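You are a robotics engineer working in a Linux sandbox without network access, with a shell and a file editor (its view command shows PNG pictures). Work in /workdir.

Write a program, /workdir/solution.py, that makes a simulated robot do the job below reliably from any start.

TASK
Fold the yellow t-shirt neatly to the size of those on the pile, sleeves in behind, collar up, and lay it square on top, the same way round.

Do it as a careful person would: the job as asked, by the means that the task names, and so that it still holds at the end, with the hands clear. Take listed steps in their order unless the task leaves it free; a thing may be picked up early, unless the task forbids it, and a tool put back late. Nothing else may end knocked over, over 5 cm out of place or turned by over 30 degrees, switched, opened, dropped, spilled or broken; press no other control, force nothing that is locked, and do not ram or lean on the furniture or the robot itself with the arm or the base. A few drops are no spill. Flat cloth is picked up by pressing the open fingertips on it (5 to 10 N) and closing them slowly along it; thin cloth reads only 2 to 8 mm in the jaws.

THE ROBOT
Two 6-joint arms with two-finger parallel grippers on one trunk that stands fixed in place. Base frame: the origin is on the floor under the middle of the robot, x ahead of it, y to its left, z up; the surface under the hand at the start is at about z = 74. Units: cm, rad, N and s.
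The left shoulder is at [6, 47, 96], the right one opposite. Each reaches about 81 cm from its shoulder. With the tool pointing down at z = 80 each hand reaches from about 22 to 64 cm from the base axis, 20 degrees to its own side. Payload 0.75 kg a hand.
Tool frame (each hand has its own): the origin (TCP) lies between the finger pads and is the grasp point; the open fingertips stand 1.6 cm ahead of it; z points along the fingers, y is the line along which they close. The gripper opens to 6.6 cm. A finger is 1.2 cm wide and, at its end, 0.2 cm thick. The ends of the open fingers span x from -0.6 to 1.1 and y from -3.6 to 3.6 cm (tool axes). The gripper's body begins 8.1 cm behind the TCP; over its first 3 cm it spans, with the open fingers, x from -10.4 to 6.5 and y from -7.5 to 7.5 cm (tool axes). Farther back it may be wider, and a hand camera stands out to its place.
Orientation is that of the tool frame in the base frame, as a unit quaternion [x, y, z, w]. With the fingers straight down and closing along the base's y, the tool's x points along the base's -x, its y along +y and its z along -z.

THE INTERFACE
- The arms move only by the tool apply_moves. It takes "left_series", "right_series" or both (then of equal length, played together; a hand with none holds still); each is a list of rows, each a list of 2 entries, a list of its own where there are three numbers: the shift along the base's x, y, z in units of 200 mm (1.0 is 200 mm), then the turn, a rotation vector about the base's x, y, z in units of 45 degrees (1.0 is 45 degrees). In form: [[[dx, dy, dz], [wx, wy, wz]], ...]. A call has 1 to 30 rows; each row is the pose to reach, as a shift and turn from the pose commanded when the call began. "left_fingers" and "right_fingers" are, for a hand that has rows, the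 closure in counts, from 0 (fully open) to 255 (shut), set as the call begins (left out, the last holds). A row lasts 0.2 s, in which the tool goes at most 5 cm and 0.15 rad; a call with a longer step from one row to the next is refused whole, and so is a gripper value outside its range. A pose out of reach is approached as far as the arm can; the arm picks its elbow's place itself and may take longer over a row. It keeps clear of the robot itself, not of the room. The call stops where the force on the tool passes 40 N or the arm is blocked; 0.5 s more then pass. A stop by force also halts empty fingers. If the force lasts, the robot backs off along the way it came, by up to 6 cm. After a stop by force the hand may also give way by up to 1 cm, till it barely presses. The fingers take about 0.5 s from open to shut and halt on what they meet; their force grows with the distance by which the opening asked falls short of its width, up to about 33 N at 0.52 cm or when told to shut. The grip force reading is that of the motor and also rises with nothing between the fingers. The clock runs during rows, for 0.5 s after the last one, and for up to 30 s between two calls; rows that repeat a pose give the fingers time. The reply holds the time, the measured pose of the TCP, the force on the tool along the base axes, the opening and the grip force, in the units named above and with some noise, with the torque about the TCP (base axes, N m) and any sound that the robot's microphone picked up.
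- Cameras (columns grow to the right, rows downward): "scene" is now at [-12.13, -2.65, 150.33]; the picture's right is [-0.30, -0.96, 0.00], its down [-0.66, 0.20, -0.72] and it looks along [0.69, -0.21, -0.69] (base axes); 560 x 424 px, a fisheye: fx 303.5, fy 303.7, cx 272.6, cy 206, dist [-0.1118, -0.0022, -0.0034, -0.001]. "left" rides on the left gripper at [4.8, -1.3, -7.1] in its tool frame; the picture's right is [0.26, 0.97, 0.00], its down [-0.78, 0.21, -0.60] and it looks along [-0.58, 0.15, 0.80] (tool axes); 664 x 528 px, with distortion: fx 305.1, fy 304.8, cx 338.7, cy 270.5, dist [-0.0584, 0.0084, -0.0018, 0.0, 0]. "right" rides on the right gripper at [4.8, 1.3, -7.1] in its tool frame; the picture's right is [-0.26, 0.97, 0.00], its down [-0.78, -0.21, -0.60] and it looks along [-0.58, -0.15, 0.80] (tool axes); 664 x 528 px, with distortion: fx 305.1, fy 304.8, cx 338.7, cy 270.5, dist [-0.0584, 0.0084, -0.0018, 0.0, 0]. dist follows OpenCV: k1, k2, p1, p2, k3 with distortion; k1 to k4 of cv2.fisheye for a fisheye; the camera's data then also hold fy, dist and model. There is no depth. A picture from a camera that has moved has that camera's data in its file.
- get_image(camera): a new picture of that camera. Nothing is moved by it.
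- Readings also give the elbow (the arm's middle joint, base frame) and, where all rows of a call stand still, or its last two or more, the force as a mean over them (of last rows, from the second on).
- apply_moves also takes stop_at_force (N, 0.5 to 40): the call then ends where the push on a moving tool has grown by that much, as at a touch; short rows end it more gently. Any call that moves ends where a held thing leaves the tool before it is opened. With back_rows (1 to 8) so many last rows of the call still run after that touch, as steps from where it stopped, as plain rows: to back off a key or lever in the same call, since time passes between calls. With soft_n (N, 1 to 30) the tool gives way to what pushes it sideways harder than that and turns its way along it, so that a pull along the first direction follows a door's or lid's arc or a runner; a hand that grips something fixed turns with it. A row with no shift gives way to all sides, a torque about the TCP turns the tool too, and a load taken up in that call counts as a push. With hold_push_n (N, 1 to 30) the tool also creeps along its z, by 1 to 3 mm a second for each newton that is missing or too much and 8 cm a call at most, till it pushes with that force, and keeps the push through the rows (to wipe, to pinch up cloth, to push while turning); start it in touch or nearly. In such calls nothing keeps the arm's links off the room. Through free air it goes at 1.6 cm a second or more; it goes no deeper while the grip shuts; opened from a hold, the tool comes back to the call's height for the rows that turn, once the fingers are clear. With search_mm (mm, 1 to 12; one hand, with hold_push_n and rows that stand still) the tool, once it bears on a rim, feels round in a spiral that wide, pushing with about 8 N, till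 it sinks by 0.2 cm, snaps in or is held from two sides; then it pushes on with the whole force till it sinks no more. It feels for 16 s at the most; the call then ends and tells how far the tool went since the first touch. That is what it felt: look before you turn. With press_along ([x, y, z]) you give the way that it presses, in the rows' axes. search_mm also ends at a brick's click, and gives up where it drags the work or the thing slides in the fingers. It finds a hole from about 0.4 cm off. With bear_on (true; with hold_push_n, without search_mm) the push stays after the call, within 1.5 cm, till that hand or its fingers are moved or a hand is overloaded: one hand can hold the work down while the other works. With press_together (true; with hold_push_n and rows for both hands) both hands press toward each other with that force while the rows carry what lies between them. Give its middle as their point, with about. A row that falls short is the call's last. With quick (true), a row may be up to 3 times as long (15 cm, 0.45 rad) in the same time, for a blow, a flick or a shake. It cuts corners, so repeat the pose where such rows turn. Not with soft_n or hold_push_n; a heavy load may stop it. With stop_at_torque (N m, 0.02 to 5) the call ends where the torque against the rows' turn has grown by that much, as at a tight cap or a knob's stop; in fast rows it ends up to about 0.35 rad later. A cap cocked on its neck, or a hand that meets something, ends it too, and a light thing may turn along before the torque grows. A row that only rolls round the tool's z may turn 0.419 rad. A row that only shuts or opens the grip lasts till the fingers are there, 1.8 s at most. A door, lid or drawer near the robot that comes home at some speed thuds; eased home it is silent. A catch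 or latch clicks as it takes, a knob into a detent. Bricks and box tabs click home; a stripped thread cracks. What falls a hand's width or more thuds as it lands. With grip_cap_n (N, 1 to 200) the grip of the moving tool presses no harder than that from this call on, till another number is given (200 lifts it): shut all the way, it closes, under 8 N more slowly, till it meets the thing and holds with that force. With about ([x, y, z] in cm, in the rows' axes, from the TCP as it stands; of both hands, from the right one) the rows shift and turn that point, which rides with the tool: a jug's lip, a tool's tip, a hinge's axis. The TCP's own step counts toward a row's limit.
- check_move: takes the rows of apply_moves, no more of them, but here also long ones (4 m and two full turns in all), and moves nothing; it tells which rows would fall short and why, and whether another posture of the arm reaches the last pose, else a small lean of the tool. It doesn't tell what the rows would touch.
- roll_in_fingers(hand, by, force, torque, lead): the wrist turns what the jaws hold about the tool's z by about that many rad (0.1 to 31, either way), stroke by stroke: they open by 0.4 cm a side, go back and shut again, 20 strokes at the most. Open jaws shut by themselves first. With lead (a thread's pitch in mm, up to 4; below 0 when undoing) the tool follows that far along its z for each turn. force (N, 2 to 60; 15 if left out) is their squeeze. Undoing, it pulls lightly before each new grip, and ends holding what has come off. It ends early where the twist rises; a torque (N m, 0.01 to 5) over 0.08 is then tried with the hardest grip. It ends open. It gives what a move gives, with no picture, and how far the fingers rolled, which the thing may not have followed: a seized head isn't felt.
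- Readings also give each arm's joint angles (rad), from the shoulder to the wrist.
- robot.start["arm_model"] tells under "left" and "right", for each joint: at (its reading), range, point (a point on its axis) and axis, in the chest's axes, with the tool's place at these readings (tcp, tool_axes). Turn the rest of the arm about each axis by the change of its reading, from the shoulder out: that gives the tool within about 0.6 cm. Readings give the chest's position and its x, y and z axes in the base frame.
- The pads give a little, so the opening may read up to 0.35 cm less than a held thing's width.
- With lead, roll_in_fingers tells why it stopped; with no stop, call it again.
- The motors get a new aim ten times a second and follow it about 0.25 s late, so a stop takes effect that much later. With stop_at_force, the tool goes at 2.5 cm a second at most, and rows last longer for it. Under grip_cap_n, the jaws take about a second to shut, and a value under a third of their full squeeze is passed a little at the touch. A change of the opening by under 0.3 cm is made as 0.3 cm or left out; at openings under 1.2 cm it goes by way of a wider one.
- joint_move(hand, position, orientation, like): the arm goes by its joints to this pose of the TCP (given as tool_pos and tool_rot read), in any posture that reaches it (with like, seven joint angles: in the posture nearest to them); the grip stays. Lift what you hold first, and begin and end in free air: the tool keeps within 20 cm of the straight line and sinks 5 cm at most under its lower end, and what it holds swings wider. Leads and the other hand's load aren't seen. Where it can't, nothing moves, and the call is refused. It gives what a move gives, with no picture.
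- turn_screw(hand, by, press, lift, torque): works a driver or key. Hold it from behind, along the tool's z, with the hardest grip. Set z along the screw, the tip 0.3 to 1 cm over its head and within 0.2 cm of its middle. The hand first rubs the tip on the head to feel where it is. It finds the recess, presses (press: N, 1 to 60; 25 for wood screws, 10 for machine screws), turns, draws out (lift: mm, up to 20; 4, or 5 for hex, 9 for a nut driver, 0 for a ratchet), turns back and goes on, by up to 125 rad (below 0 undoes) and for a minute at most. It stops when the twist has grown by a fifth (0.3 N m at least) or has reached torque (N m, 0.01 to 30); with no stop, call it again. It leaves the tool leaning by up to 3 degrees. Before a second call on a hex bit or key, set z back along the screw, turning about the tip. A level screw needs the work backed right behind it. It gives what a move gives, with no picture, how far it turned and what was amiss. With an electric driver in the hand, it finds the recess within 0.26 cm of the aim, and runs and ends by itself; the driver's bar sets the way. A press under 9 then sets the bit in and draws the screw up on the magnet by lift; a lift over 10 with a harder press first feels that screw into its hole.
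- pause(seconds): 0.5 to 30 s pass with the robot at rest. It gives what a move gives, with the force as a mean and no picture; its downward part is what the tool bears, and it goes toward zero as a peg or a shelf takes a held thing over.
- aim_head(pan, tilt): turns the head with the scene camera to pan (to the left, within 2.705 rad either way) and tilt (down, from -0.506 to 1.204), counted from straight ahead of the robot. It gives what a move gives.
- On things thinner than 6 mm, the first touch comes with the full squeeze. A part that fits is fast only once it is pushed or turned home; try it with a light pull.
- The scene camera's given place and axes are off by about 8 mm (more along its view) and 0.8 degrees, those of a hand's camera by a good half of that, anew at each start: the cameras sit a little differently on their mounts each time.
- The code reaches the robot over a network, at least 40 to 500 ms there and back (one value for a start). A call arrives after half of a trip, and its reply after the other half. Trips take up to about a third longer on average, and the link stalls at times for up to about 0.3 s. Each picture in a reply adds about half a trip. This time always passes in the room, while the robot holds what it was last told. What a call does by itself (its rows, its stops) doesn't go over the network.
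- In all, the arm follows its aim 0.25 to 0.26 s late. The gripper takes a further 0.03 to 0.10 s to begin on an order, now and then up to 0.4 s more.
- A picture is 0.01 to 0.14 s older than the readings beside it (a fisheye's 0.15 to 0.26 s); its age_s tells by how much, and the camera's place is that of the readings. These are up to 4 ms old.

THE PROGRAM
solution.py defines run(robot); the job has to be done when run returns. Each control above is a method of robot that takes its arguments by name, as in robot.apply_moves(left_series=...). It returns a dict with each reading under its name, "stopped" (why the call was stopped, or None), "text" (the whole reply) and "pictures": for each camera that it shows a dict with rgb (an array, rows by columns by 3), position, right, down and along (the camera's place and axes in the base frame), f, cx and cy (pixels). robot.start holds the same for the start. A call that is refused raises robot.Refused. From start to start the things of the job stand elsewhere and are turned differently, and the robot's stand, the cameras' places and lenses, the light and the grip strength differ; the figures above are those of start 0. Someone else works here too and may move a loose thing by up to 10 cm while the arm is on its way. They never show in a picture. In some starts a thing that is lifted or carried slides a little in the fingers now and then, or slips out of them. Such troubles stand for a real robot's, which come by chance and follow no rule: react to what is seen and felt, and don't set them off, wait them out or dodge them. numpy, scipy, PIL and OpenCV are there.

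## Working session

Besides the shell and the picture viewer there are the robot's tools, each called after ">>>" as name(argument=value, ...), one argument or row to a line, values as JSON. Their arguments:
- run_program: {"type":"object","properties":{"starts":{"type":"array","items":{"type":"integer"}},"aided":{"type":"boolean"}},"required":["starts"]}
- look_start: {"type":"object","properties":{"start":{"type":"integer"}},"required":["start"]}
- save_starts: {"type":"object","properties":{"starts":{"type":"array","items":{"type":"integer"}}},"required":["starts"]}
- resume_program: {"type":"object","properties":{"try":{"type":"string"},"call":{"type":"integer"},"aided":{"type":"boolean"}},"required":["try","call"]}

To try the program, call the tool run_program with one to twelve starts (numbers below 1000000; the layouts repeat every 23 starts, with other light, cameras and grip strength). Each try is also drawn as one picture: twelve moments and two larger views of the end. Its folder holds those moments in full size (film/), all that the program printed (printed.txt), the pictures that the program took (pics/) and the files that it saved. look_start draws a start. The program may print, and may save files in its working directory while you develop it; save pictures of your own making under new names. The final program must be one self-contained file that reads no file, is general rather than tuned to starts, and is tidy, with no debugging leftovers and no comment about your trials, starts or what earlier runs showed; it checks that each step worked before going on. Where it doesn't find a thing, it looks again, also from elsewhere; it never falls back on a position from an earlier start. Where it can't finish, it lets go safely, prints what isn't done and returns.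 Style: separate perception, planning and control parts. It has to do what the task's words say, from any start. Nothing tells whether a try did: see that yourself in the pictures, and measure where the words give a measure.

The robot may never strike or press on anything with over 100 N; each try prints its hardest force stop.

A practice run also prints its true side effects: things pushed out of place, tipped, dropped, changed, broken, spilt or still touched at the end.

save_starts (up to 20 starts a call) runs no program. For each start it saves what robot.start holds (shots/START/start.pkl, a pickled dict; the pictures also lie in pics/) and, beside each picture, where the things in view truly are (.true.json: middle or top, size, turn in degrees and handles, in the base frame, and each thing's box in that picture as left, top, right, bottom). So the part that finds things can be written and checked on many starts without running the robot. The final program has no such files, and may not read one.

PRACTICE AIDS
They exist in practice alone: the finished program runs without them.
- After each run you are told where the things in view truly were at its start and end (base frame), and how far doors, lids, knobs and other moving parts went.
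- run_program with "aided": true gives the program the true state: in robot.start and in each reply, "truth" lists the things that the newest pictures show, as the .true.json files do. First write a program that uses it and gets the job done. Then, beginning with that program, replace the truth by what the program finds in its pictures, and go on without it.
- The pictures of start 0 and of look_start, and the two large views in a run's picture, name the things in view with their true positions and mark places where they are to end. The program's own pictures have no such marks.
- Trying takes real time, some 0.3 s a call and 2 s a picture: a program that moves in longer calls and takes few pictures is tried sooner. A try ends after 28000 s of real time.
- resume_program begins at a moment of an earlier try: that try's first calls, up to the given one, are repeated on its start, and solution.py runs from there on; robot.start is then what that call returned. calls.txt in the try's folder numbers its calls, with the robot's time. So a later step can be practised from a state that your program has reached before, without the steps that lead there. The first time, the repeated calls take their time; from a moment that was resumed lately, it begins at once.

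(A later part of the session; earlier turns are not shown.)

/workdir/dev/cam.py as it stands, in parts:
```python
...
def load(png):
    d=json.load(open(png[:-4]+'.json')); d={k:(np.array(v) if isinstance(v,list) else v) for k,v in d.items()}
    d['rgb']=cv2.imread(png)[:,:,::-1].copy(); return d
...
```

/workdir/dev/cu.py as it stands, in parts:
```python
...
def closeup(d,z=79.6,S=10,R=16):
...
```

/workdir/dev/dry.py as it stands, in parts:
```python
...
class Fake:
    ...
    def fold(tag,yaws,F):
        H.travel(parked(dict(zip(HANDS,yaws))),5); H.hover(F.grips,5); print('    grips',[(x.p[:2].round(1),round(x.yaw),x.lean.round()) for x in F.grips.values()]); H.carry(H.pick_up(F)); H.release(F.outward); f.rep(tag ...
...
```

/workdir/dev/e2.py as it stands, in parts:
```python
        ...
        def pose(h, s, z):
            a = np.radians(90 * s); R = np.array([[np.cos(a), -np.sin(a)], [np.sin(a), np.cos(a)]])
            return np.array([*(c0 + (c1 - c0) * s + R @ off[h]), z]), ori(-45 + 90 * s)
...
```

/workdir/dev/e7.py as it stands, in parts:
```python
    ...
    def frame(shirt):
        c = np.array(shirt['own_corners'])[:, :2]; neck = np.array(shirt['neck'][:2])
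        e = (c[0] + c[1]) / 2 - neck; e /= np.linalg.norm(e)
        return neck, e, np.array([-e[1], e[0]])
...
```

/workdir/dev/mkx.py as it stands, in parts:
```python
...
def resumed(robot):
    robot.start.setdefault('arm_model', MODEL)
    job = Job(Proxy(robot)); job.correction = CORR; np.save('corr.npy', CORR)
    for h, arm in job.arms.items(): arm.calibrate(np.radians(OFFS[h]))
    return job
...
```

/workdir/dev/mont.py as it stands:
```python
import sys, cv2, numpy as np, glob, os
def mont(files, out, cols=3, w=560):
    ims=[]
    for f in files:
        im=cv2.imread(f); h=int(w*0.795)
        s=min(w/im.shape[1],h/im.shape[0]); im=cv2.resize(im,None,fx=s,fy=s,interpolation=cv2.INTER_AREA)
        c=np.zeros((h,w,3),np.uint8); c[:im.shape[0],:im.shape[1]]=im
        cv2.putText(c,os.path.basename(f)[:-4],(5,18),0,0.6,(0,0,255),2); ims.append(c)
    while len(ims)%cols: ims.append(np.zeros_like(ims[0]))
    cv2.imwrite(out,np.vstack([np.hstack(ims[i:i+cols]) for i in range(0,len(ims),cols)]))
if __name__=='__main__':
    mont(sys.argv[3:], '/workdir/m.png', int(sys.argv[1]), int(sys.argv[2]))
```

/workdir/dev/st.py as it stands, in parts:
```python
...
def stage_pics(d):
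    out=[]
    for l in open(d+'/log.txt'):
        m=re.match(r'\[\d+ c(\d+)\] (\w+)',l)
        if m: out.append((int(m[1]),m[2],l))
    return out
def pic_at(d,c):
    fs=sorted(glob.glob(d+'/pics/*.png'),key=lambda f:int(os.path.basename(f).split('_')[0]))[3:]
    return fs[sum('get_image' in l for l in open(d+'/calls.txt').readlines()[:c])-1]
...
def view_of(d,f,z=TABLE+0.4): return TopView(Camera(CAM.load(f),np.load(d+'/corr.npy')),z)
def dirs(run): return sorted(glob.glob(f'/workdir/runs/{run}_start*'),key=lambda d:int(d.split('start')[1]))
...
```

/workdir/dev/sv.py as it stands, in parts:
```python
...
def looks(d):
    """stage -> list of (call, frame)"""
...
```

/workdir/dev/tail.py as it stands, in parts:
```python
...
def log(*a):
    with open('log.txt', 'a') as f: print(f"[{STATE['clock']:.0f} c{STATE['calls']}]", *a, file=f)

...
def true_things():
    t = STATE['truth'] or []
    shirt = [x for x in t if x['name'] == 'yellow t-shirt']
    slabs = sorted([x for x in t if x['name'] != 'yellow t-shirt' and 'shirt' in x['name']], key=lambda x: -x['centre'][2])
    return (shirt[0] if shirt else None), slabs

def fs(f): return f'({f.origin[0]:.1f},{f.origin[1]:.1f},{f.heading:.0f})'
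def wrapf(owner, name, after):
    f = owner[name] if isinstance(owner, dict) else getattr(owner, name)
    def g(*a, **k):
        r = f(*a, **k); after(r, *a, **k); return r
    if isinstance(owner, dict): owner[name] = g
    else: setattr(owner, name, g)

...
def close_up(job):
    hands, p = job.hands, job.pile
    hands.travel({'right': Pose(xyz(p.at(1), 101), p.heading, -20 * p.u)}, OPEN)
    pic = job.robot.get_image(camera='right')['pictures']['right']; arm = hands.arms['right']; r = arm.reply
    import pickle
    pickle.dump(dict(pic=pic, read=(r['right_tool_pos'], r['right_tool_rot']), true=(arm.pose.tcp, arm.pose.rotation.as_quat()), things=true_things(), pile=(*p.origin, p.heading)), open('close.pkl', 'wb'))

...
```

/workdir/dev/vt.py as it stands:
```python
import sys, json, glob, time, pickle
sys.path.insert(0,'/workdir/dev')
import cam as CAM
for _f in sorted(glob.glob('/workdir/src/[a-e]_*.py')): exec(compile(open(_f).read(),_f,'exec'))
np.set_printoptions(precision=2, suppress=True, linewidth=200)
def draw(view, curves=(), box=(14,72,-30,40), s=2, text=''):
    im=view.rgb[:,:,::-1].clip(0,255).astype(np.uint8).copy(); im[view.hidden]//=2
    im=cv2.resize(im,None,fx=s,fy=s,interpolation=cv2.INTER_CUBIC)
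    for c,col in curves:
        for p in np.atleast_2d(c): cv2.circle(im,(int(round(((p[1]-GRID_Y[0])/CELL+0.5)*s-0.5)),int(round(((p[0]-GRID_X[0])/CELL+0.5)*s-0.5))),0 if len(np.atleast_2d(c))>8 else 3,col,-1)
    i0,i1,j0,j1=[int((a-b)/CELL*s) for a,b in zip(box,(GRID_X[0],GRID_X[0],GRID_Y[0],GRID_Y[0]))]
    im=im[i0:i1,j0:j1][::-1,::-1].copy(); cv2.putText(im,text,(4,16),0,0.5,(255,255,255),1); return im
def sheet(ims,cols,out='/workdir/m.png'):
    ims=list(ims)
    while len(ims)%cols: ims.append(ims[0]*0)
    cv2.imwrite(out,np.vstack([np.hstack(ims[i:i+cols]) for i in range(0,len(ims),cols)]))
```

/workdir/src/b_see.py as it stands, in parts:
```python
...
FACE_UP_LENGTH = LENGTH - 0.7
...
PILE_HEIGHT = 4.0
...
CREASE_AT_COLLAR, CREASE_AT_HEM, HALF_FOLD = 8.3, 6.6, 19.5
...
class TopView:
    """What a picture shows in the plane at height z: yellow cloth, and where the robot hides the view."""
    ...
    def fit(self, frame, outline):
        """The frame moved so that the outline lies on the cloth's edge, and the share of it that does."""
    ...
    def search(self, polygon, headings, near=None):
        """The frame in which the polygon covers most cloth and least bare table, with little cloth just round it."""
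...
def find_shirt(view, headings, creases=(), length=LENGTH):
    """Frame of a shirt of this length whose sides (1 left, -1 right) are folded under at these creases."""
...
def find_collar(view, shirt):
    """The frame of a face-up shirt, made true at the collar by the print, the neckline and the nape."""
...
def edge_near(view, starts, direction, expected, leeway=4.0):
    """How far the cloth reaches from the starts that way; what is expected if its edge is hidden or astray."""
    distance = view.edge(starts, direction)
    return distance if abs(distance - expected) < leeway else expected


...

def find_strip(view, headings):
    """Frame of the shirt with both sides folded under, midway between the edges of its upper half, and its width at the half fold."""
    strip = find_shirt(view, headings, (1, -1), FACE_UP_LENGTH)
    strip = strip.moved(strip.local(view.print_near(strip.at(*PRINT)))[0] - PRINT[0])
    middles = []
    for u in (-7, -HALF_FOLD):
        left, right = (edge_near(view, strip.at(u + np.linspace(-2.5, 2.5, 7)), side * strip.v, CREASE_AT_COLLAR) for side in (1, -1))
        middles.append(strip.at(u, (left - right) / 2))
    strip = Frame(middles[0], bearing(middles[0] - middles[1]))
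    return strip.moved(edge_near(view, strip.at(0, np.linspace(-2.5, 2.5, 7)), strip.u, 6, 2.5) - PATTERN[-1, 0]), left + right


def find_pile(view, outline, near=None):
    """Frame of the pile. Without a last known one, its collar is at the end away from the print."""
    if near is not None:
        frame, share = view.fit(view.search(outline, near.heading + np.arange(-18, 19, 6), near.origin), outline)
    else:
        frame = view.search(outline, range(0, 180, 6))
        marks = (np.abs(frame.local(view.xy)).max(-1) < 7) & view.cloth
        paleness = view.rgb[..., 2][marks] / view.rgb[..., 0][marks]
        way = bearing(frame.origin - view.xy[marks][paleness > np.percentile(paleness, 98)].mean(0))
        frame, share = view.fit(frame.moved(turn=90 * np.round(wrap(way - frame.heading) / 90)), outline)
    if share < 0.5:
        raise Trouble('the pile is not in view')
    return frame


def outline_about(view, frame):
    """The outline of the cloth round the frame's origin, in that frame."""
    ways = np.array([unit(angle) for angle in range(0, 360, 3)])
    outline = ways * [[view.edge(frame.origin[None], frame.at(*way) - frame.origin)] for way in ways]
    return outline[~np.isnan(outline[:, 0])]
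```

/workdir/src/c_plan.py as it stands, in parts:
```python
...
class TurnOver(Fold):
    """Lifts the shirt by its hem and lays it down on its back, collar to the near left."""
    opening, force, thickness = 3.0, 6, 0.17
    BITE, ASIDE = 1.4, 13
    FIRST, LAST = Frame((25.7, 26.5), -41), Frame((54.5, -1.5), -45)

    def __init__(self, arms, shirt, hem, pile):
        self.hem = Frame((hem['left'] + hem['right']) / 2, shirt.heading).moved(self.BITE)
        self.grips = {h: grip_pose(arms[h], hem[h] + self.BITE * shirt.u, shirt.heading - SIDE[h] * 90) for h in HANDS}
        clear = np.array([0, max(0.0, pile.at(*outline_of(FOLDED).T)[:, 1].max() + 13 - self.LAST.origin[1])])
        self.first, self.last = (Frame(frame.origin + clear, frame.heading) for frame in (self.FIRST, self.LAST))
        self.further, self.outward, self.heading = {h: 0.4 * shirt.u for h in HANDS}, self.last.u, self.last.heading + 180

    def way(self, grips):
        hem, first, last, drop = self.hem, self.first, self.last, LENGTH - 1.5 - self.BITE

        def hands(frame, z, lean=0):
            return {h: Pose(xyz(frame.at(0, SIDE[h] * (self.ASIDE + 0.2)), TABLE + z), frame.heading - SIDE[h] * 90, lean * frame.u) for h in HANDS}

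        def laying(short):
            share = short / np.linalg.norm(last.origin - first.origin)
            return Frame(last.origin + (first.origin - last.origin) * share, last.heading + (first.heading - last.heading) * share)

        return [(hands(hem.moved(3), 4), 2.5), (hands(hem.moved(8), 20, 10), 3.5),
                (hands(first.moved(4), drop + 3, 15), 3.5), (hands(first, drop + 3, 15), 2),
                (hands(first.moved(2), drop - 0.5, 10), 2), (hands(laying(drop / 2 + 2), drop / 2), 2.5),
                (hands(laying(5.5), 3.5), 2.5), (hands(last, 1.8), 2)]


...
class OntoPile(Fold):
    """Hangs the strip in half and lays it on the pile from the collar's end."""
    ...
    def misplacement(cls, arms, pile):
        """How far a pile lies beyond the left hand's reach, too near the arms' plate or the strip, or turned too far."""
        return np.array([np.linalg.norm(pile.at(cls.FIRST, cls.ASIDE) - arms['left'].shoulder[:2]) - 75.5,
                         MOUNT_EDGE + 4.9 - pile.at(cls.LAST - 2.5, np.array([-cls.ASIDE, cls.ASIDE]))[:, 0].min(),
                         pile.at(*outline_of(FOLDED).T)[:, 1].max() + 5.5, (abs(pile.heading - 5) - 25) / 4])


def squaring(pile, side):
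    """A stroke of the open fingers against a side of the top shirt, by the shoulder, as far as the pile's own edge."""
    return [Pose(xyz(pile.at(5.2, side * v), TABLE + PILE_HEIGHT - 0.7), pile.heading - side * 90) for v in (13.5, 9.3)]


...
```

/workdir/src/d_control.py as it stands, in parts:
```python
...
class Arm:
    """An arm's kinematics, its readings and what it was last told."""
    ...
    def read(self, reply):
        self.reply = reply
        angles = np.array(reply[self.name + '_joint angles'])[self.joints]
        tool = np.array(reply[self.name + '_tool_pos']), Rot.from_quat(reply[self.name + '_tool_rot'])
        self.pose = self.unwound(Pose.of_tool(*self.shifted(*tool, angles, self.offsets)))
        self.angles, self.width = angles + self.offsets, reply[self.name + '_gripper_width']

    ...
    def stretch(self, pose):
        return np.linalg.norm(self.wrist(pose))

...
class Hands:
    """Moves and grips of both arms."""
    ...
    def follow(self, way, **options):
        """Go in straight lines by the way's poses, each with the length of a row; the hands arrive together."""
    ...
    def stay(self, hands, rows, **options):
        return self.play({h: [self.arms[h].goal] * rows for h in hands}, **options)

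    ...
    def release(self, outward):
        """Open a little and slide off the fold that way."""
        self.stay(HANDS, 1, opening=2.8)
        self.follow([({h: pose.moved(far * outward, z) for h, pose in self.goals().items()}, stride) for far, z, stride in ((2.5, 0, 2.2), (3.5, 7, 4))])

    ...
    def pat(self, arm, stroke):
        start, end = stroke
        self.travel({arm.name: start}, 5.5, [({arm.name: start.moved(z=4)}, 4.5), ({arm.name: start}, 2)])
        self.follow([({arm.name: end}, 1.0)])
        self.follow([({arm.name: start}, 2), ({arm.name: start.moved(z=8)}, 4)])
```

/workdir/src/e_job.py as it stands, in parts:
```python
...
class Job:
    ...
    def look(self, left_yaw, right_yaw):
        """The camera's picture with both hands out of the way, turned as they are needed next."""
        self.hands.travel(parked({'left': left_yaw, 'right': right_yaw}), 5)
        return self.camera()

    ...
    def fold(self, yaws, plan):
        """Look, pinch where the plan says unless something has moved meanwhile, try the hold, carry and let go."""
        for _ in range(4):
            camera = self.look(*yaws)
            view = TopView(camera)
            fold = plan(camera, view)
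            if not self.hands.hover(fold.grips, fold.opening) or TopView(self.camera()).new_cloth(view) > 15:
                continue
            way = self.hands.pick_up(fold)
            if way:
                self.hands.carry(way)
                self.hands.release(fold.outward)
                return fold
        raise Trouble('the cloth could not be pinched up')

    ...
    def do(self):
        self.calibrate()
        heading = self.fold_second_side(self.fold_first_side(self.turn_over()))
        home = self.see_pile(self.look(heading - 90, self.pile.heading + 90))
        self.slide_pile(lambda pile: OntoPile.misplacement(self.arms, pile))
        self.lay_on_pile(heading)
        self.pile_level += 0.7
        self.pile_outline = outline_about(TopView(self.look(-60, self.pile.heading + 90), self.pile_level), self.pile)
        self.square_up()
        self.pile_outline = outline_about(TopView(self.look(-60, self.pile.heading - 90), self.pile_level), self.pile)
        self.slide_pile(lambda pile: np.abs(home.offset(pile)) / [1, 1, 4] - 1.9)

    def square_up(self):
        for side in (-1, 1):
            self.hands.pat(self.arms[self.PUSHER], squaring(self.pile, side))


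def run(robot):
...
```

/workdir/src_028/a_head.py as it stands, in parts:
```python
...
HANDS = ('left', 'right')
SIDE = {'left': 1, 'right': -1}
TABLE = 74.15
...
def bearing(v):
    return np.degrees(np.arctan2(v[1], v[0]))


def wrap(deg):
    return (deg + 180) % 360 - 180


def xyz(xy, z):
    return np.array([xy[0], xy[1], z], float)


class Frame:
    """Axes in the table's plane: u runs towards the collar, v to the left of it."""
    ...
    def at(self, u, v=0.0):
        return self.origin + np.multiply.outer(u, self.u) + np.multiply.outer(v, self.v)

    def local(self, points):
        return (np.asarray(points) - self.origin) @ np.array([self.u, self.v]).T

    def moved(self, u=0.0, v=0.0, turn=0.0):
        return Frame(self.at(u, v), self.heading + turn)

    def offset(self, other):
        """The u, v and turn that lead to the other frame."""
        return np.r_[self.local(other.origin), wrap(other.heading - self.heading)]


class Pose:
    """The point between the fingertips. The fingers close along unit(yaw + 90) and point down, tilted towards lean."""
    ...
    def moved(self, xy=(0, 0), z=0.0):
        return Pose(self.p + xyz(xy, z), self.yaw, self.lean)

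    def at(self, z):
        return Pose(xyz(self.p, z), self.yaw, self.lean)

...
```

View /workdir/m1.png

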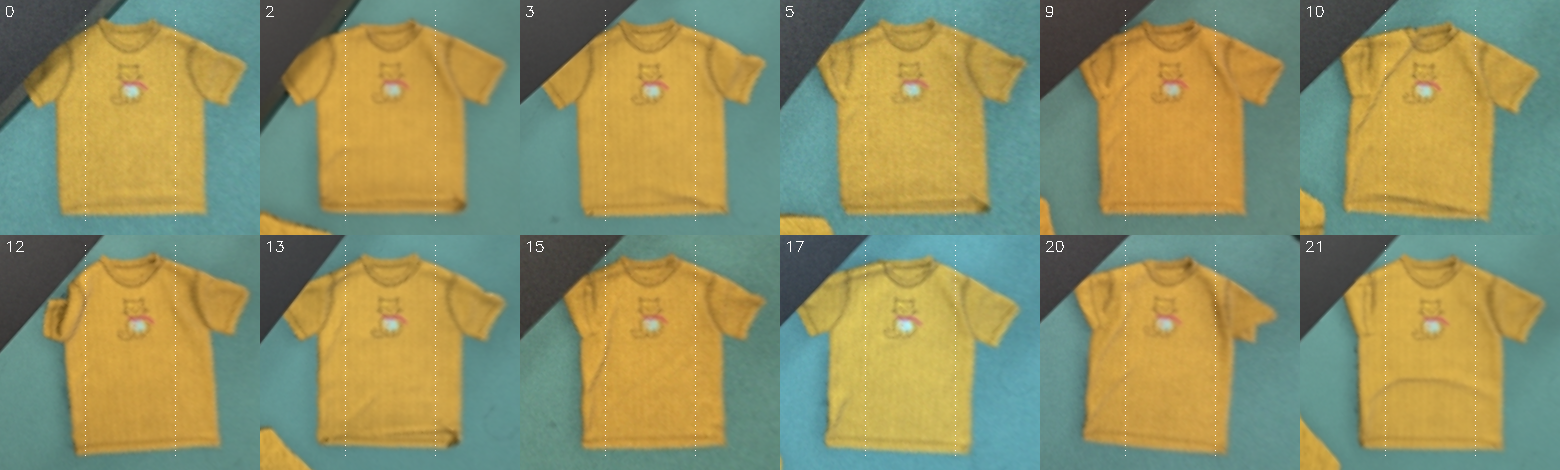

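View /workdir/m.png

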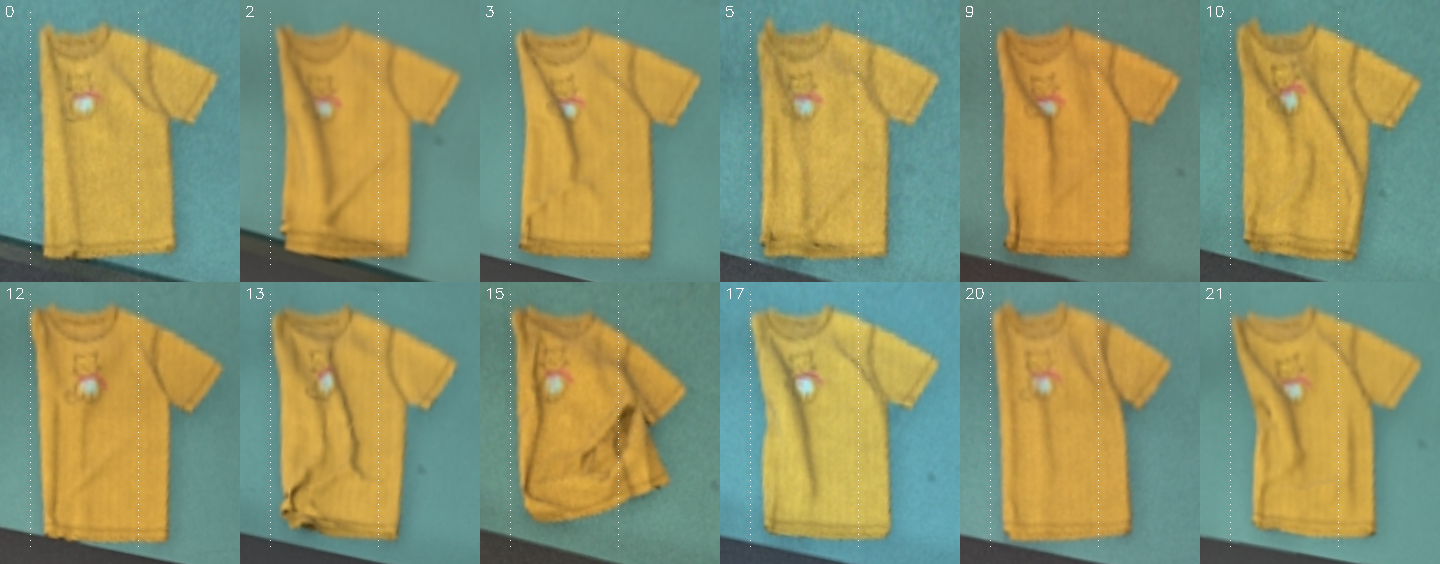

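```bash
cd /workdir; cat dev/mkx.py; cat runs/032_start21/log.txt | cut -c1-200 | sed -n 20,45p; sed -n 72,86p runs/032_start21/calls.txt | cut -c1-150; cat runs/030_start1/log.txt | cut -c1-200; ls runs/030_start1
```

```text
"""mkx.py variant.py try 'python assignments' : builds solution.py for resume_program"""
import sys, pickle, glob, re, numpy as np
d=f'/workdir/runs/{sys.argv[2]}'; s=sys.argv[2].split('start')[1]
st=pickle.load(open(f'/workdir/shots/{s}/start.pkl','rb'))
line=[l for l in open(d+'/log.txt') if 'calibrated' in l][0]
nums=[list(map(float,x.split())) for x in re.findall(r'\[([^\]c]*)\]',line)]
src=''.join(open(f).read() for f in sorted(glob.glob('/workdir/src/[a-e]_*.py')))
pre=f"\nMODEL={st['arm_model']!r}\nCORR=np.array({np.load(d+'/corr.npy').tolist()})\nOFFS={dict(left=nums[1],right=nums[2])}\n"
pre=pre.replace('array(','np.array(').replace('np.np.','np.')
body='''
def resumed(robot):
    robot.start.setdefault('arm_model', MODEL)
    job = Job(Proxy(robot)); job.correction = CORR; np.save('corr.npy', CORR)
    for h, arm in job.arms.items(): arm.calibrate(np.radians(OFFS[h]))
    return job
'''
open('/workdir/solution.py','w').write(src+open('/workdir/dev/tail.py').read()+pre+body+open(sys.argv[1]).read()+'\n'+(sys.argv[3] if len(sys.argv)>3 else '')+f'\nTAG={sys.argv[3] if len(sys.argv)>3 else ""!r}\n')
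[92 c52] pinch l [59.4  8.5 74.4] e[0. 0. 0.] y11 l36 w0.44 | r [29.4  5.7 74.3] e[0. 0. 0.] y191 l6 w0.44
[93 c53] picked SecondSide True 0.41 0.39
[99 c56] laid l [58.6  9.2 75.2] e[-0.3  0.2 -0.1] y11 l36 w0.41 | r [29.3  5.4 74.7] e[-0.2 -0.4 -0.3] y190 l6 w0.39
[106 c60] pile (35.3,-26.9,-10) true [ 0.2 -0.5 -0.5] true [ 0.6 -1.2 -3.5]
[106 c60] push way 90 len 10.1 drift 0 turn 1 aside -0.2 lean 26 side [9.1 0. ]
[115 c66] STOP stopped in row 3 (right hand): the force on the tool passed its limit at 40 N (the readings are from after the stop); the commanded pose is now the me l [ 38.2  39.8 104.3] e[ 0.2 -0.2 
[116 c67] shoved [ 35.7 -30.1  76. ] 81 aim [ 35.7 -26.   74.9]
[118 c69] pile (35.9,-20.6,-5) true [ 0.1 -0.3 -0.1] true [ 0.6 -1.3 -2.1]
[118 c69] push way 90 len 2.1 drift -0 turn 0 aside -0.0 lean 26 side [ 9.5 -4.3]
[128 c75] shoved [ 35.1 -28.   75.1] 81 aim [ 35.3 -27.9  74.9]
[129 c77] pile (36.0,-18.3,1) true [ 0.  -0.4 -0.8] true [ 0.7 -1.2 -1.8]
[131 c79] shirt (63.6,15.8,9) share 0.59 neck err [-0.7  0. ] top 76.5 hem [-37.4  -1.2 -38.2   0.1]
[131 c79] collar (62.4,15.6,9) neck err [0.5 0. ]
[131 c79] width 14.1
[131 c79] pile (36.0,-18.3,1) true [ 0.  -0.4 -0.8] true [ 0.7 -1.2 -1.8]
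[139 c83] pinch l [43.  16.6 74.6] e[0. 0. 0.] y-81 l35 w0.62 | r [43.8  8.5 75.2] e[0. 0. 0.] y100 l43 w0.64
[140 c84] picked OntoPile True 0.57 0.64
[152 c90] laid l [ 28.2 -13.4  79.9] e[-0.   0.4 -0.5] y-89 l35 w0.57 | r [ 28.2 -23.2  81.2] e[-0.2 -0.1  0.3] y91 l34 w0.64
[159 c94] outline [-10.4 -10.2] [10.8  9.9]
[159 c94] packet neck [ 9.7 -0.1] centre [-0.6  0. ] corners [  7.7  10.4 -10.3   6.5  -9.6  -6.5   8.  -10.2] hem [ 5.9  4.8  5.3 -3.2] top 81.7 pile moved [ 0.  -0.4 -0.8]
[178 c103] outline [-10.3 -10.4] [10.7  9.6]
[178 c103] packet neck [ 9.7 -0.2] centre [-0.6  0. ] corners [  7.5  10.3 -10.2   6.7  -9.7  -6.4   7.3 -10.3] hem [ 5.9  4.7  5.2 -3.2] top 81.8 pile moved [ 0.  -0.7 -0.8]
[178 c103] push way -90 len 9.3 drift 0 turn -7 aside 1.4 lean 26 side [8.9 0. ]
[189 c110] shoved [ 38.1 -18.6  75.9] -97 aim [ 37.9 -19.   74.9]
[192 c112] pile (35.5,-27.9,-5) true [ 0.2 -0.  -0.8] true [ 0.6  0.6 -2.8]
[193 c114] pile (35.5,-28.0,-5) true [ 0.2 -0.  -0.8] true [ 0.6  0.6 -2.8]
72 123.7 s apply_moves
73 124.7 s apply_moves
74 125.9 s apply_moves
75 127.5 s apply_moves
76 129.4 s apply_moves
77 129.5 s get_image
78 131.2 s apply_moves
79 131.2 s get_image
80 135.4 s apply_moves
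81 135.5 s get_image
82 137.1 s apply_moves
83 139.1 s apply_moves
84 140.1 s apply_moves
85 142.4 s apply_moves
86 144.7 s apply_moves
[0 c0] OntoPile.ASIDE=3.2; OntoPile.LEAN=44
[174 c2] shirt (62.0,15.2,11) neck err [0.2 0.5] top 76.7 hem [-37.9   2.  -36.7  -1.7]
[174 c2] collar (61.6,14.9,11) neck err [0.6 0.7]
[174 c2] pile (35.5,-16.8,-6) true [ 0.2  0.  -0.9] true [ 0.8 -0.6 -1.9]
[184 c6] pinch l [42.4 14.1 75. ] e[0. 0. 0.] y-79 l45 w0.53 | r [43.3  8.6 74.8] e[0. 0. 0.] y100 l44 w0.53
[195 c9] laid l [ 28.8 -12.5  80.2] e[ 0.6  0.2 -0.2] y-96 l44 w0.53 | r [ 27.7 -19.3  82.1] e[ 0.2 -0.1  1.7] y84 l44 w0.5
[202 c13] outline [-10.7  -9.5] [10.6 10.6]
[202 c13] packet neck [10.1 -0. ] centre [-0.9  0.1] corners [ -9.    7.4 -10.3  -6.2   8.8  -8.8   8.   10.1] hem [ 6.5  4.   1.  -4.3] top 82.2 pile moved [0.  0.1 0.1]
calls.txt
close.pkl
corr.npy
film
film.png
log.txt
pics
printed.txt
solution.py
```

```bash
cd /workdir; cp -r src src_032; python - <<'E'
import re
p='src/b_see.py'; s=open(p).read()
a=s.index('def find_strip'); b=s.index('def find_pile')
s=s[:a]+'''def find_strip(view, headings):
    """Frame of the shirt with both sides folded under, midway between the edges of its upper half, and its width at the half fold."""
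    strip = find_shirt(view, headings, (1, -1), FACE_UP_LENGTH)
    for _ in range(2):
        ends = [edge_near(view, strip.at(-12, side * np.linspace(4, 5.6, 5)), strip.u, 12, 7) for side in (1, -1)]
        strip, middles = strip.moved(np.mean(ends) - 11.7), []
        for u in (-5.5, -HALF_FOLD):
            left, right = (edge_near(view, strip.at(u + np.linspace(-2, 2, 7)), side * strip.v, CREASE_AT_COLLAR) for side in (1, -1))
            middles.append(strip.at(u, (left - right) / 2))
        strip = Frame(middles[1], bearing(middles[0] - middles[1])).moved(HALF_FOLD)
    return strip, left + right


'''+s[b:]
s=s.replace("""        frame, share = view.fit(frame.moved(turn=90 * np.round(wrap(way - frame.heading) / 90)), outline)
""","""        frame, share = view.fit(Frame(frame.origin, wrap(frame.heading + 90 * np.round(wrap(way - frame.heading) / 90))), outline)
""")
open(p,'w').write(s)
p='src/c_plan.py'; s=open(p).read()
s=s.replace("Frame((25.7, 26.5), -41), Frame((54.5, -1.5), -45)","Frame((28.3, 26), -47), Frame((53.5, -3.8), -50)").replace("abs(pile.heading - 5)","abs(wrap(pile.heading - 5))")
open(p,'w').write(s)
E
cat > dev/t4.py <<'E'
from sv import *
num=lambda s:np.array(list(map(float,s.split())))
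for r in sys.argv[1:]:
  for d in dirs(r):
    L=stage_pics(d); lk=looks(d)
    if 3 not in lk: continue
    c,f=lk[3][0]; co=[l for cc,k,l in L if cc==c and k=='collar'][0]
    neck=f.moved(-0.7).at(*num(re.search(r'neck err \[(.*?)\]',co)[1]))
    view=view_of(d,pic_at(d,c),TABLE+1)
    s,w=find_strip(view,11+np.arange(-30,31,6))
    try: col=s.offset(find_collar(view_of(d,pic_at(d,c),TABLE+1.2),s))
    except Trouble as t: col=t
    print(d.split('runs/')[1],'neck err',s.moved(-0.7).local(neck),'turn',round(s.heading-f.heading,1),'w',round(w,1),'collar',col)
E
cd dev; python t4.py 032 028; grep -n "width" ../runs/032_start0/log.txt;  grep -n "pile" ../runs/032_start0/log.txt | head -12
```

```text
032_start0 neck err [0.25 1.36] turn -0.6 w 14.4 collar [ 1.17  1.33 10.  ]
032_start2 neck err [0.37 1.24] turn 0.1 w 13.7 collar [ 1.18  0.2  -4.  ]
032_start3 neck err [-0.    0.43] turn 0.4 w 14.1 collar [ 0.83  0.18 -3.  ]
032_start5 neck err [-0.25  0.91] turn 0.5 w 13.4 collar [0.75 0.39 7.  ]
032_start9 neck err [0.01 0.61] turn -0.1 w 14.0 collar the collar does not show
032_start10 neck err [-1.48  0.52] turn 0.0 w 14.4 collar [ 0.69 -0.2   1.  ]
032_start12 neck err [-0.42 -0.73] turn 0.1 w 14.4 collar [ 0.39 -0.99  2.  ]
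032_start13 neck err [0.27 0.75] turn -0.3 w 15.2 collar [ 0.47 -0.11  6.  ]
032_start15 neck err [0.03 0.86] turn 3.7 w 12.7 collar [  3.4   -1.74 -21.  ]
032_start17 neck err [-0.09  0.05] turn -0.3 w 15.1 collar the collar does not show
032_start20 neck err [-1.41  1.09] turn -0.2 w 14.2 collar [1.03 0.69 7.  ]
032_start21 neck err [0.56 0.02] turn 0.2 w 13.9 collar [ 0.73 -0.08  8.  ]
028_start1 neck err [3.12 0.44] turn -0.4 w 14.7 collar [ 0.89  1.05 11.  ]
028_start5 neck err [-1.32 -0.9 ] turn -0.6 w 15.5 collar [ 0.19 -0.85  2.  ]
028_start7 neck err [-1.12  0.67] turn -0.2 w 14.2 collar [ 0.28 -0.09  6.  ]
028_start8 neck err [2.49 0.64] turn -0.6 w 15.4 collar [ 2.15 -1.12 -4.  ]
028_start9 neck err [-0.94  1.04] turn 0.0 w 14.2 collar [ 0.71 -0.54  6.  ]
028_start11 neck err [-1.17 -0.11] turn 0.8 w 16.0 collar [ 0.34 -0.2   6.  ]
028_start14 neck err [-0.43 -0.3 ] turn 0.5 w 14.2 collar [0.38 0.55 7.  ]
028_start21 neck err [-0.38 -0.53] turn -0.6 w 16.1 collar [ 0.15 -0.61  8.  ]
028_start22 neck err [0.86 0.02] turn 0.3 w 14.9 collar [ 0.13 -0.58  7.  ]
028_start44 neck err [ 2.82 -0.7 ] turn -0.5 w 15.6 collar [-0.32  0.05 -2.  ]
028_start67 neck err [-5.84  1.95] turn -0.1 w 16.8 collar [ 0.54 -0.42  2.  ]
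028_start90 neck err [-0.26 -2.76] turn 0.5 w 15.2 collar [ 3.6  -1.19 -7.  ]
34:[180 c87] width 14.4
7:[21 c13] pile (44.7,-44.1,-0) true [ 0.6 -0.8  0.2] true [ 1.2 -1.4 -2.8]
25:[141 c65] pile (44.7,-44.1,-0) true [ 0.6 -0.8  0.1] true [ 1.2 -1.4 -2.9]
28:[161 c76] pile (42.9,-26.8,13) true [ 0.2 -0.6 -0.2] true [ 0.9 -0.7 -3.2]
31:[178 c85] pile (41.5,-19.8,16) true [ 0.1 -0.5 -0.2] true [ 0.8 -0.6 -2.2]
35:[180 c87] pile (41.5,-19.8,16) true [ 0.1 -0.5 -0.2] true [ 0.8 -0.6 -2.2]
40:[214 c102] packet neck [8.8 5.4] centre [-1.4  0.6] corners [  6.1  12.4 -11.3   6.5  -8.8  -7.4   9.6  -7.2] hem [ 4.3 10.6  4.8 -8. ] top 81.5 pile moved [ 0.1 -0.5 -0.2]
42:[238 c111] packet neck [8.9 5.4] centre [-1.3  0.6] corners [  5.8  12.1 -11.2   6.5  -8.7  -7.5   9.7  -7.2] hem [ 4.6 10.1  4.8 -8. ] top 81.5 pile moved [ 0.  -0.4  0.8]
45:[259 c122] pile (44.9,-34.8,5) true [ 0.2 -0.5  2.4] true [1.1 0.7 3.4]
48:[276 c131] pile (45.1,-43.0,-1) true [ 0.2 -0.3  0.7] true [1.2 0.7 2.7]
49:[278 c133] pile (45.1,-43.0,-1) true [ 0.2 -0.3  1. ] true [1.2 0.7 3. ]
```

```bash
cd /workdir; python - <<'E'
p='src/d_control.py'; s=open(p).read()
s=s.replace('''        """Open a little and slide off the fold that way."""
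        self.stay(HANDS, 1, opening=2.8)
        self.follow([({h: pose.moved(far * outward, z)''','''        """Open a little and slide off the fold, each hand its way."""
        self.stay(HANDS, 1, opening=2.8)
        self.follow([({h: pose.moved(far * outward[h], z)''')
open(p,'w').write(s)
p='src/e_job.py'; s=open(p).read()
s=s.replace("self.hands.release(fold.outward)","self.hands.release(fold.outward if isinstance(fold.outward, dict) else dict.fromkeys(HANDS, fold.outward))")
s=s.replace("""        self.square_up()
        self.pile_outline = outline_about(TopView(self.look(-60, self.pile.heading - 90), self.pile_level), self.pile)
""","")
s=s.replace("""
    def square_up(self):
        for side in (-1, 1):
            self.hands.pat(self.arms[self.PUSHER], squaring(self.pile, side))
""","")
open(p,'w').write(s)
E
cat > dev/edge.py <<'E'
class ByEdges(Fold):
    opening, thickness = 4.6, 0.25
    INSIDE, TILT, LEAN, TAUT, LEFT_PITCH = 1.6, 9, 35, 0.3, -15
    LAST = -8.4
    ASIDE = 5.5
    FIRST = LAST + HALF_FOLD - 0.2
    misplacement = classmethod(OntoPile.misplacement.__func__)

    def __init__(self, arms, strip, width, pile):
        self.middle, self.pile = strip.moved(-HALF_FOLD), pile
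        self.grips = {}
        for h, s in SIDE.items():
            for pitch in range(self.LEFT_PITCH if h == 'left' else 20, 52, 2):
                self.grips[h] = Pose(xyz(self.middle.at(0, s * (width / 2 - self.INSIDE)), TABLE + 0.3), strip.heading, pitch * strip.u - s * self.TILT * strip.v)
                if arms[h].stretch(self.grips[h]) <= 58.2: break
            log('edge grip', h, self.grips[h].p, pitch, round(arms[h].stretch(self.grips[h]), 1))
        self.further, self.outward, self.heading = {h: -0.2 * SIDE[h] * strip.v for h in HANDS}, {h: SIDE[h] * pile.v for h in HANDS}, pile.heading

    def way(self, grips):
        aside = {h: self.middle.local(grips[h].p[:2])[1] + self.TAUT * SIDE[h] for h in HANDS}
        first, free = self.pile.moved(self.FIRST), PILE_HEIGHT + HALF_FOLD + 1.9
        def hands(frame, z):
            return {h: Pose(xyz(frame.at(0, aside[h]), TABLE + 0.5 + z), frame.heading, -SIDE[h] * self.LEAN * frame.v) for h in HANDS}
        return [({h: grips[h].moved(z=2.5) for h in HANDS}, 2), (hands(self.middle, free - PILE_HEIGHT), 2.5), (hands(first.moved(0, 14), free), 2.5),
                (hands(first, free), 2), (hands(first.moved(-1), free - 4), 1.5),
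                (hands(first.moved(-9.5), PILE_HEIGHT + 9), 1.8), (hands(self.pile.moved(self.LAST), PILE_HEIGHT + 2), 1.8)]

WATCH = {'on': False, 'cams': ('scene',)}
def watch(hands, tag):
    if not WATCH['on']: return
    for c in WATCH['cams'][::-1]: hands.robot.get_image(camera=c)
    s, _ = true_things(); l, r = hands.arms['left'].pose.p, hands.arms['right'].pose.p
    if not s: return log('watch', tag, 'no truth')
    f = Frame((l + r)[:2] / 2, bearing(l - r) - 90); z = (l + r)[2] / 2
    loc = lambda p: np.r_[f.local(p[:2]), p[2] - z]
    log('watch', tag, fs(f), 'dz %.1f span %.1f' % (l[2] - r[2], np.linalg.norm(l - r)), 'w', *[a.width for a in hands.arms.values()], 'neck', loc(s['neck']), 'hem', *[loc(p) for p in s['own_corners'][:2]], 'sleeve', *[loc(p) for p in s['own_corners'][2:]])
wrapf(Hands, 'hover', lambda r, self, *a: watch(self, 'hover'))
wrapf(Hands, 'pinch', lambda r, self, *a: watch(self, 'pinched'))
wrapf(Hands, 'pick_up', lambda r, self, *a: watch(self, 'lifted'))
plain_carry = Hands.carry
def carry(self, way):
    if not WATCH['on']: return plain_carry(self, way)
    for k, part in enumerate((way[:1], way[1:3], way[3:4], way[4:])):
        plain_carry(self, part); watch(self, ('hanging', 'over', 'touch', 'down')[k])
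Hands.carry = carry
plain_lay = Job.lay_on_pile
def lay_on_pile(self, heading):
    WATCH['on'] = True; plain_lay(self, heading); WATCH['on'] = False
Job.lay_on_pile = lay_on_pile
E
cat dev/edge.py > dev/x2.py; cat >> dev/x2.py <<'E'
EDGE = True; PILE = (41.5, -19.8, 16)
def run(robot):
    global OntoPile
    if EDGE: OntoPile = ByEdges
    WATCH['cams'] = ('scene', 'left', 'right')
    job = resumed(robot); log(TAG); job.pile = Frame(PILE[:2], PILE[2])
    try:
        job.lay_on_pile(11)
        outline_about(TopView(job.look(-60, 0), TABLE + 4), job.pile)
        close_up(job)
    except Exception: log(traceback.format_exc()[-600:])
E
cat > dev/t5.py <<'E'
from vt import *
st=pickle.load(open('/workdir/shots/0/start.pkl','rb')); arms={h:Arm(h,st) for h in HANDS}
for xy in ((43.5,8.5),(45,9.5),(46,10),(42,7)):
    f=Frame(xy,11)
    print(xy,[[round(arms['right'].stretch(Pose(xyz(xy,74.45),11,p*f.u+t*f.v)),1) for p in (20,30,40,50)] for t in (9,15,20)])
E
python dev/t5.py; sed -n 83,88p runs/032_start0/calls.txt
```

```text
(43.5, 8.5) [[np.float64(59.5), np.float64(57.4), np.float64(55.8), np.float64(54.7)], [np.float64(58.0), np.float64(55.9), np.float64(54.3), np.float64(53.2)], [np.float64(56.8), np.float64(54.7), np.float64(53.2), np.float64(52.2)]]
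(45, 9.5) [[np.float64(61.2), np.float64(59.0), np.float64(57.3), np.float64(56.2)], [np.float64(59.7), np.float64(57.5), np.float64(55.9), np.float64(54.8)], [np.float64(58.5), np.float64(56.4), np.float64(54.8), np.float64(53.7)]]
(46, 10) [[np.float64(62.1), np.float64(60.0), np.float64(58.2), np.float64(57.0)], [np.float64(60.6), np.float64(58.5), np.float64(56.8), np.float64(55.7)], [np.float64(59.5), np.float64(57.3), np.float64(55.7), np.float64(54.6)]]
(42, 7) [[np.float64(57.5), np.float64(55.4), np.float64(53.8), np.float64(52.7)], [np.float64(55.9), np.float64(53.9), np.float64(52.3), np.float64(51.3)], [np.float64(54.7), np.float64(52.7), np.float64(51.1), np.float64(50.2)]]
83 175.1 s apply_moves
84 177.5 s apply_moves
85 178.0 s get_image
86 179.9 s apply_moves
87 180.3 s get_image
88 185.3 s apply_moves
```

```bash
cd /workdir; python dev/mkx.py dev/x2.py 032_start0 'EDGE=True'; python -m py_compile solution.py
```

```text
(no output)
```

>>> resume_program(
  try="032_start0",
  call=86,
  aided=true,
)

```text
start 0: the program ran to its end; ended at 234 s after 40 calls; force stops 0; side effects: hw pile was pushed out of place; picture: runs/033_start0/film.png
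truly, at the start (base frame, cm): yellow t-shirt middle [50.6, -11.0, 74.2], its own corners (two of the hem, then the upper outer ends) [[30.1, -26.1, 74.2], [30.1, 4.1, 74.3], [60.7, 12.0, 74.3], [60.7, -34.0, 74.3]], the middle of its top edge [68.6, -11.0, 74.2], 100% lying open; folded yellow t-shirt middle [45.3, -44.9, 77.0], turned -90.0 degrees; folded yellow t-shirt middle [45.9, -45.5, 75.0], turned -93.0 degrees
truly, at the end (base frame, cm): yellow t-shirt middle [39.5, -21.0, 79.1], its own corners (two of the hem, then the upper outer ends) [[42.1, -14.7, 78.8], [40.6, -25.8, 79.2], [48.6, -18.3, 79.3], [46.4, -15.7, 78.2]], the middle of its top edge [51.1, -15.3, 77.8], 38% lying open; folded yellow t-shirt middle [42.5, -20.1, 75.0], turned -76.0 degrees
```

```bash
cd /workdir; d=$(ls -d runs/* | tail -1); echo $d; cut -c1-260 $d/log.txt
```

```text
runs/033_start0
[0 c0] EDGE=True
[182 c2] shirt (62.6,18.8,15) share 0.69 neck err [-0.2  0.4] top 76.3 hem [-38.6   3.  -35.9  -2.3]
[182 c2] collar (62.3,17.7,13) neck err [0.3 1.4]
[182 c2] width 14.5
[182 c2] pile (41.5,-19.8,16) true [ 0.1 -0.5 -0.2] true [ 0.8 -0.6 -2.2]
[182 c2] edge grip left [42.1 19.  74.5] -15 47.1
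[182 c2] edge grip right [44.5  8.  74.5] 26 58.2
[187 c6] watch hover (42.7,13.3,12) dz 0.4 span 12.2 w 4.66 4.59 neck [19.7  1.6 -0.6] hem [-18.1   2.6  -1.1] [-15.2  -2.6  -0.6] sleeve [14.6  4.  -0.3] [10.5 -5.9 -0.7]
[194 c9] pinch l [42.1 18.9 74.2] e[0. 0. 0.] y13 l17 w0.43 | r [44.4  8.6 74.4] e[0. 0. 0.] y13 l28 w0.42
[194 c12] watch pinched (43.3,13.8,12) dz -0.1 span 10.6 w 0.43 0.42 neck [18.7  1.3 -0.1] hem [-18.4   2.2  -0.3] [-15.3  -3.5  -0.1] sleeve [13.5  3.7  0.2] [ 9.5 -6.3 -0.2]
[198 c13] picked ByEdges True 0.43 0.42
[198 c16] watch lifted (42.7,13.4,12) dz 1.0 span 11.4 w 0.43 0.42 neck [18.6  1.6 -1.9] hem [-17.9   2.3  -2.1] [-14.7  -3.3  -1.9] sleeve [13.3  4.  -1.6] [ 9.6 -6.2 -2. ]
[202 c17] laid l [42.5 18.9 96.4] e[ 0.5 -0.4  0.3] y13 l36 w0.42 | r [44.8  8.  95.5] e[ 0.2  0.3 -0.6] y12 l38 w0.4
[202 c20] watch hanging (43.6,13.5,12) dz 0.9 span 11.2 w 0.42 0.4 neck [  3.5   3.6 -16.7] hem [ -5.2   6.5 -15.7] [ -4.6  -5.3 -11.8] sleeve [  1.6   1.1 -15.7] [ -0.    1.5 -14.2]
[210 c22] laid l [ 50.3 -11.2  99.6] e[-0.1 -0.2 -0.5] y16 l52 w0.42 | r [ 53.7 -22.3 100.3] e[0.1 0.1 0.2] y16 l36 w0.4
[210 c25] watch over (52.0,-16.8,17) dz -0.7 span 11.7 w 0.42 0.4 neck [  2.8   2.6 -17.1] hem [ -5.4   4.8 -16.5] [ -4.5  -6.7 -11.1] sleeve [  1.2   0.  -15.8] [  0.1   2.3 -15.1]
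[213 c26] laid l [ 49.2 -11.3  96.2] e[-0.2 -0.   0.2] y16 l48 w0.42 | r [ 52.8 -22.8  96.1] e[ 0.1 -0.1  0. ] y16 l35 w0.42
[213 c29] watch touch (51.0,-17.1,17) dz 0.2 span 12.0 w 0.42 0.42 neck [  2.5   3.3 -17.2] hem [ -6.    5.5 -16. ] [ -4.4  -6.  -11.6] sleeve [  1.1   0.6 -16.1] [ -0.2   2.5 -15. ]
[220 c31] laid l [ 32.  -16.   80.7] e[0.2 0.4 0.1] y16 l35 w0.46 | r [ 35.2 -28.2  81.1] e[ 0.1 -0.3  0.4] y16 l35 w0.42
[220 c34] watch down (33.6,-22.1,15) dz -0.3 span 12.5 w 0.46 0.42 neck [18.7  2.1 -3.1] hem [10.1  5.  -2.1] [ 5.7 -5.2 -1.8] sleeve [15.5 -0.2 -1.5] [14.   2.9 -2.7]
[230 c38] outline [-13.6 -10.6] [11.2 11.8]
[230 c38] packet neck [9.5 2.6] centre [-3.1 -0.1] corners [  7.2   9.6 -12.4   6.3 -11.9  -9.8   9.3  -8.7] hem [ 0.9  5.3 -3.2 -5.1] top 82.0 pile moved [ 0.8 -0.6 -2.2]
```

```bash
cd /workdir/runs/033_start0; ls pics | grep png | tr '\n' ' '; python ../../dev/mont.py 4 420 $(ls pics/*.png | tail -25 | grep -v scene | head -16)
```

```text
114_scene.png 116_right.png 117_left.png 118_scene.png 119_scene.png 122_right.png 123_left.png 124_scene.png 126_right.png 127_left.png 128_scene.png 130_right.png 131_left.png 132_scene.png 135_right.png 136_left.png 137_scene.png 139_right.png 140_left.png 141_scene.png 144_right.png 145_left.png 146_scene.png 150_scene.png 152_right.png 
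```

View /workdir/m.png

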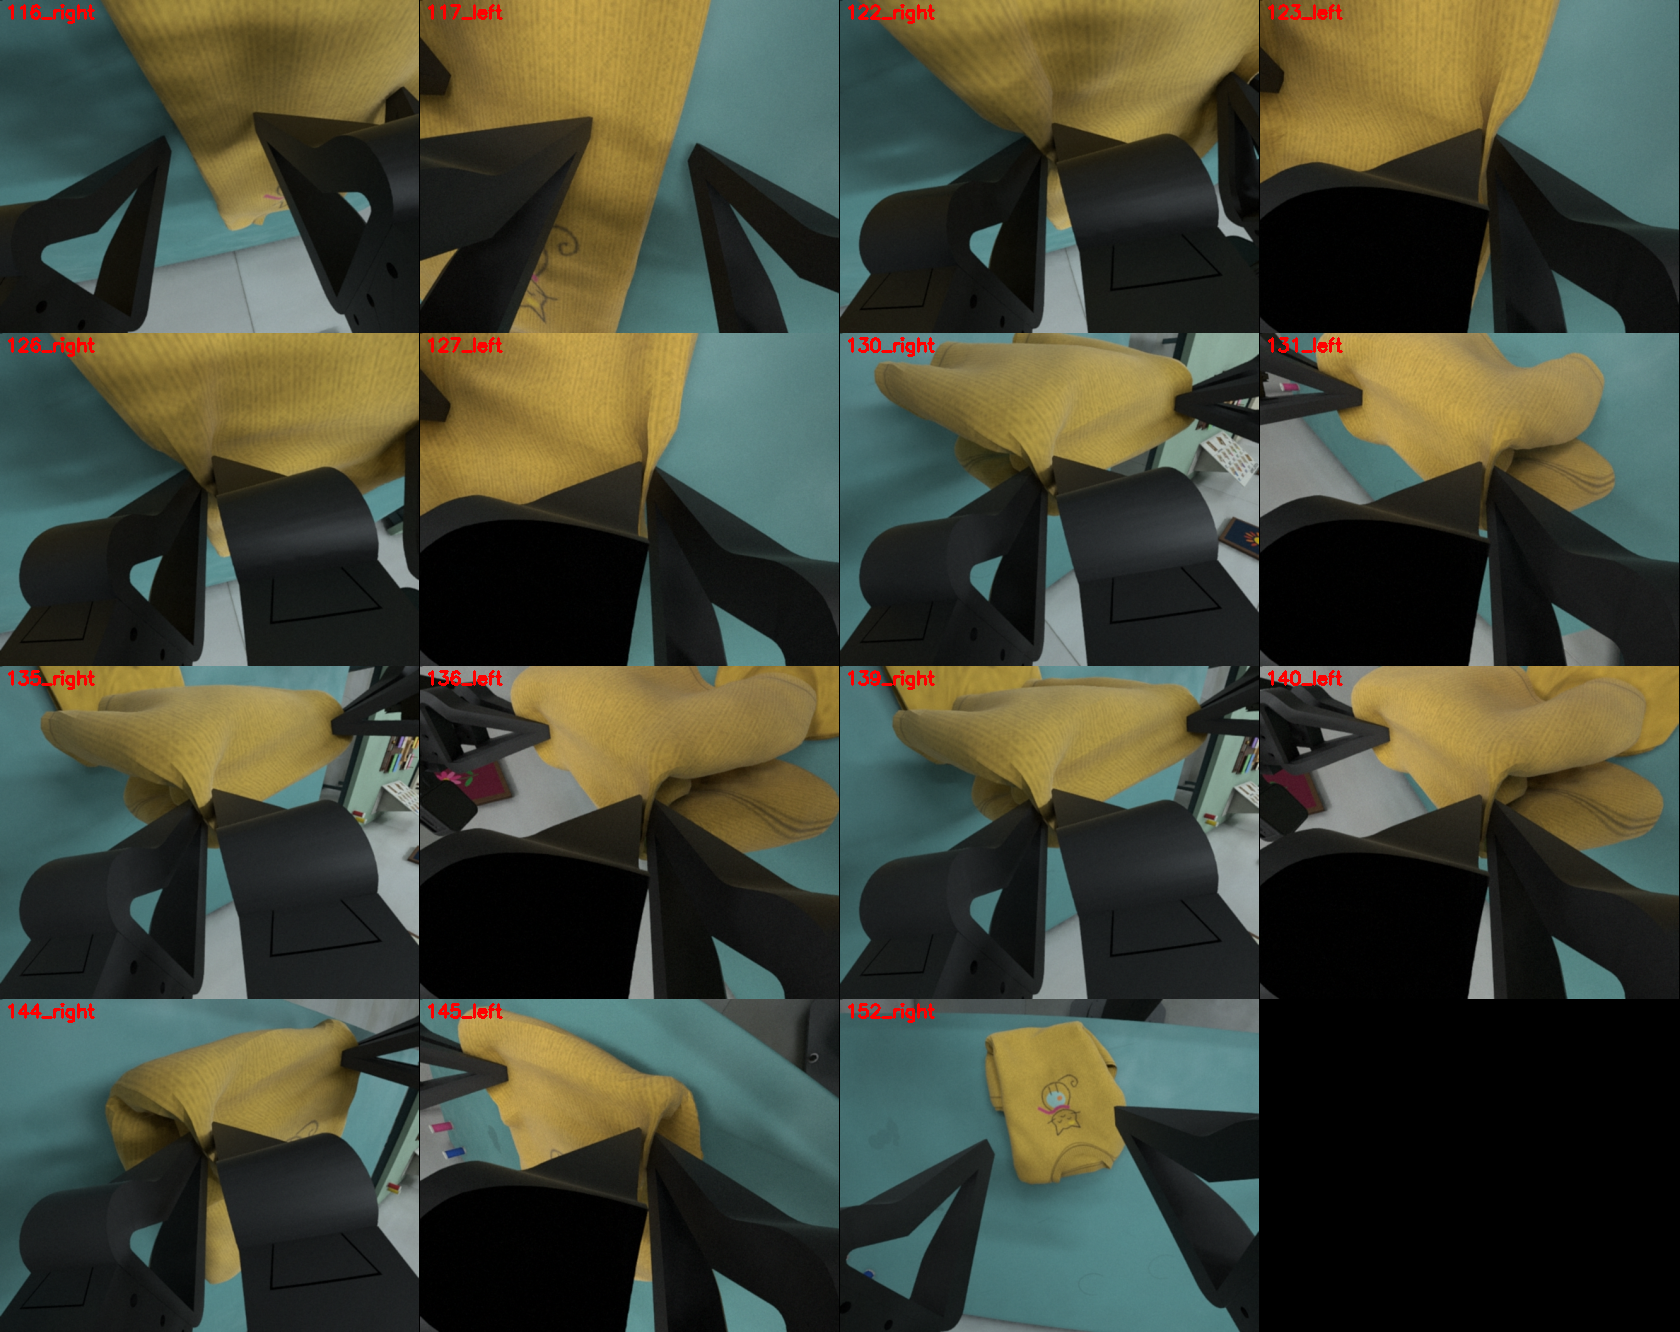

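```bash
cd /workdir/dev; python - <<'E'
from cu import *
d='/workdir/runs/033_start0'
ims=[closeup(d,S=12,R=16)]
for f in sorted(glob.glob(d+'/pics/*scene.png'))[-8:]:
    im=cv2.imread(f)[90:250,200:360]; ims.append(cv2.resize(im,(384,384),interpolation=cv2.INTER_CUBIC))
sheet(ims,5)
E
```

```text
(no output)
```

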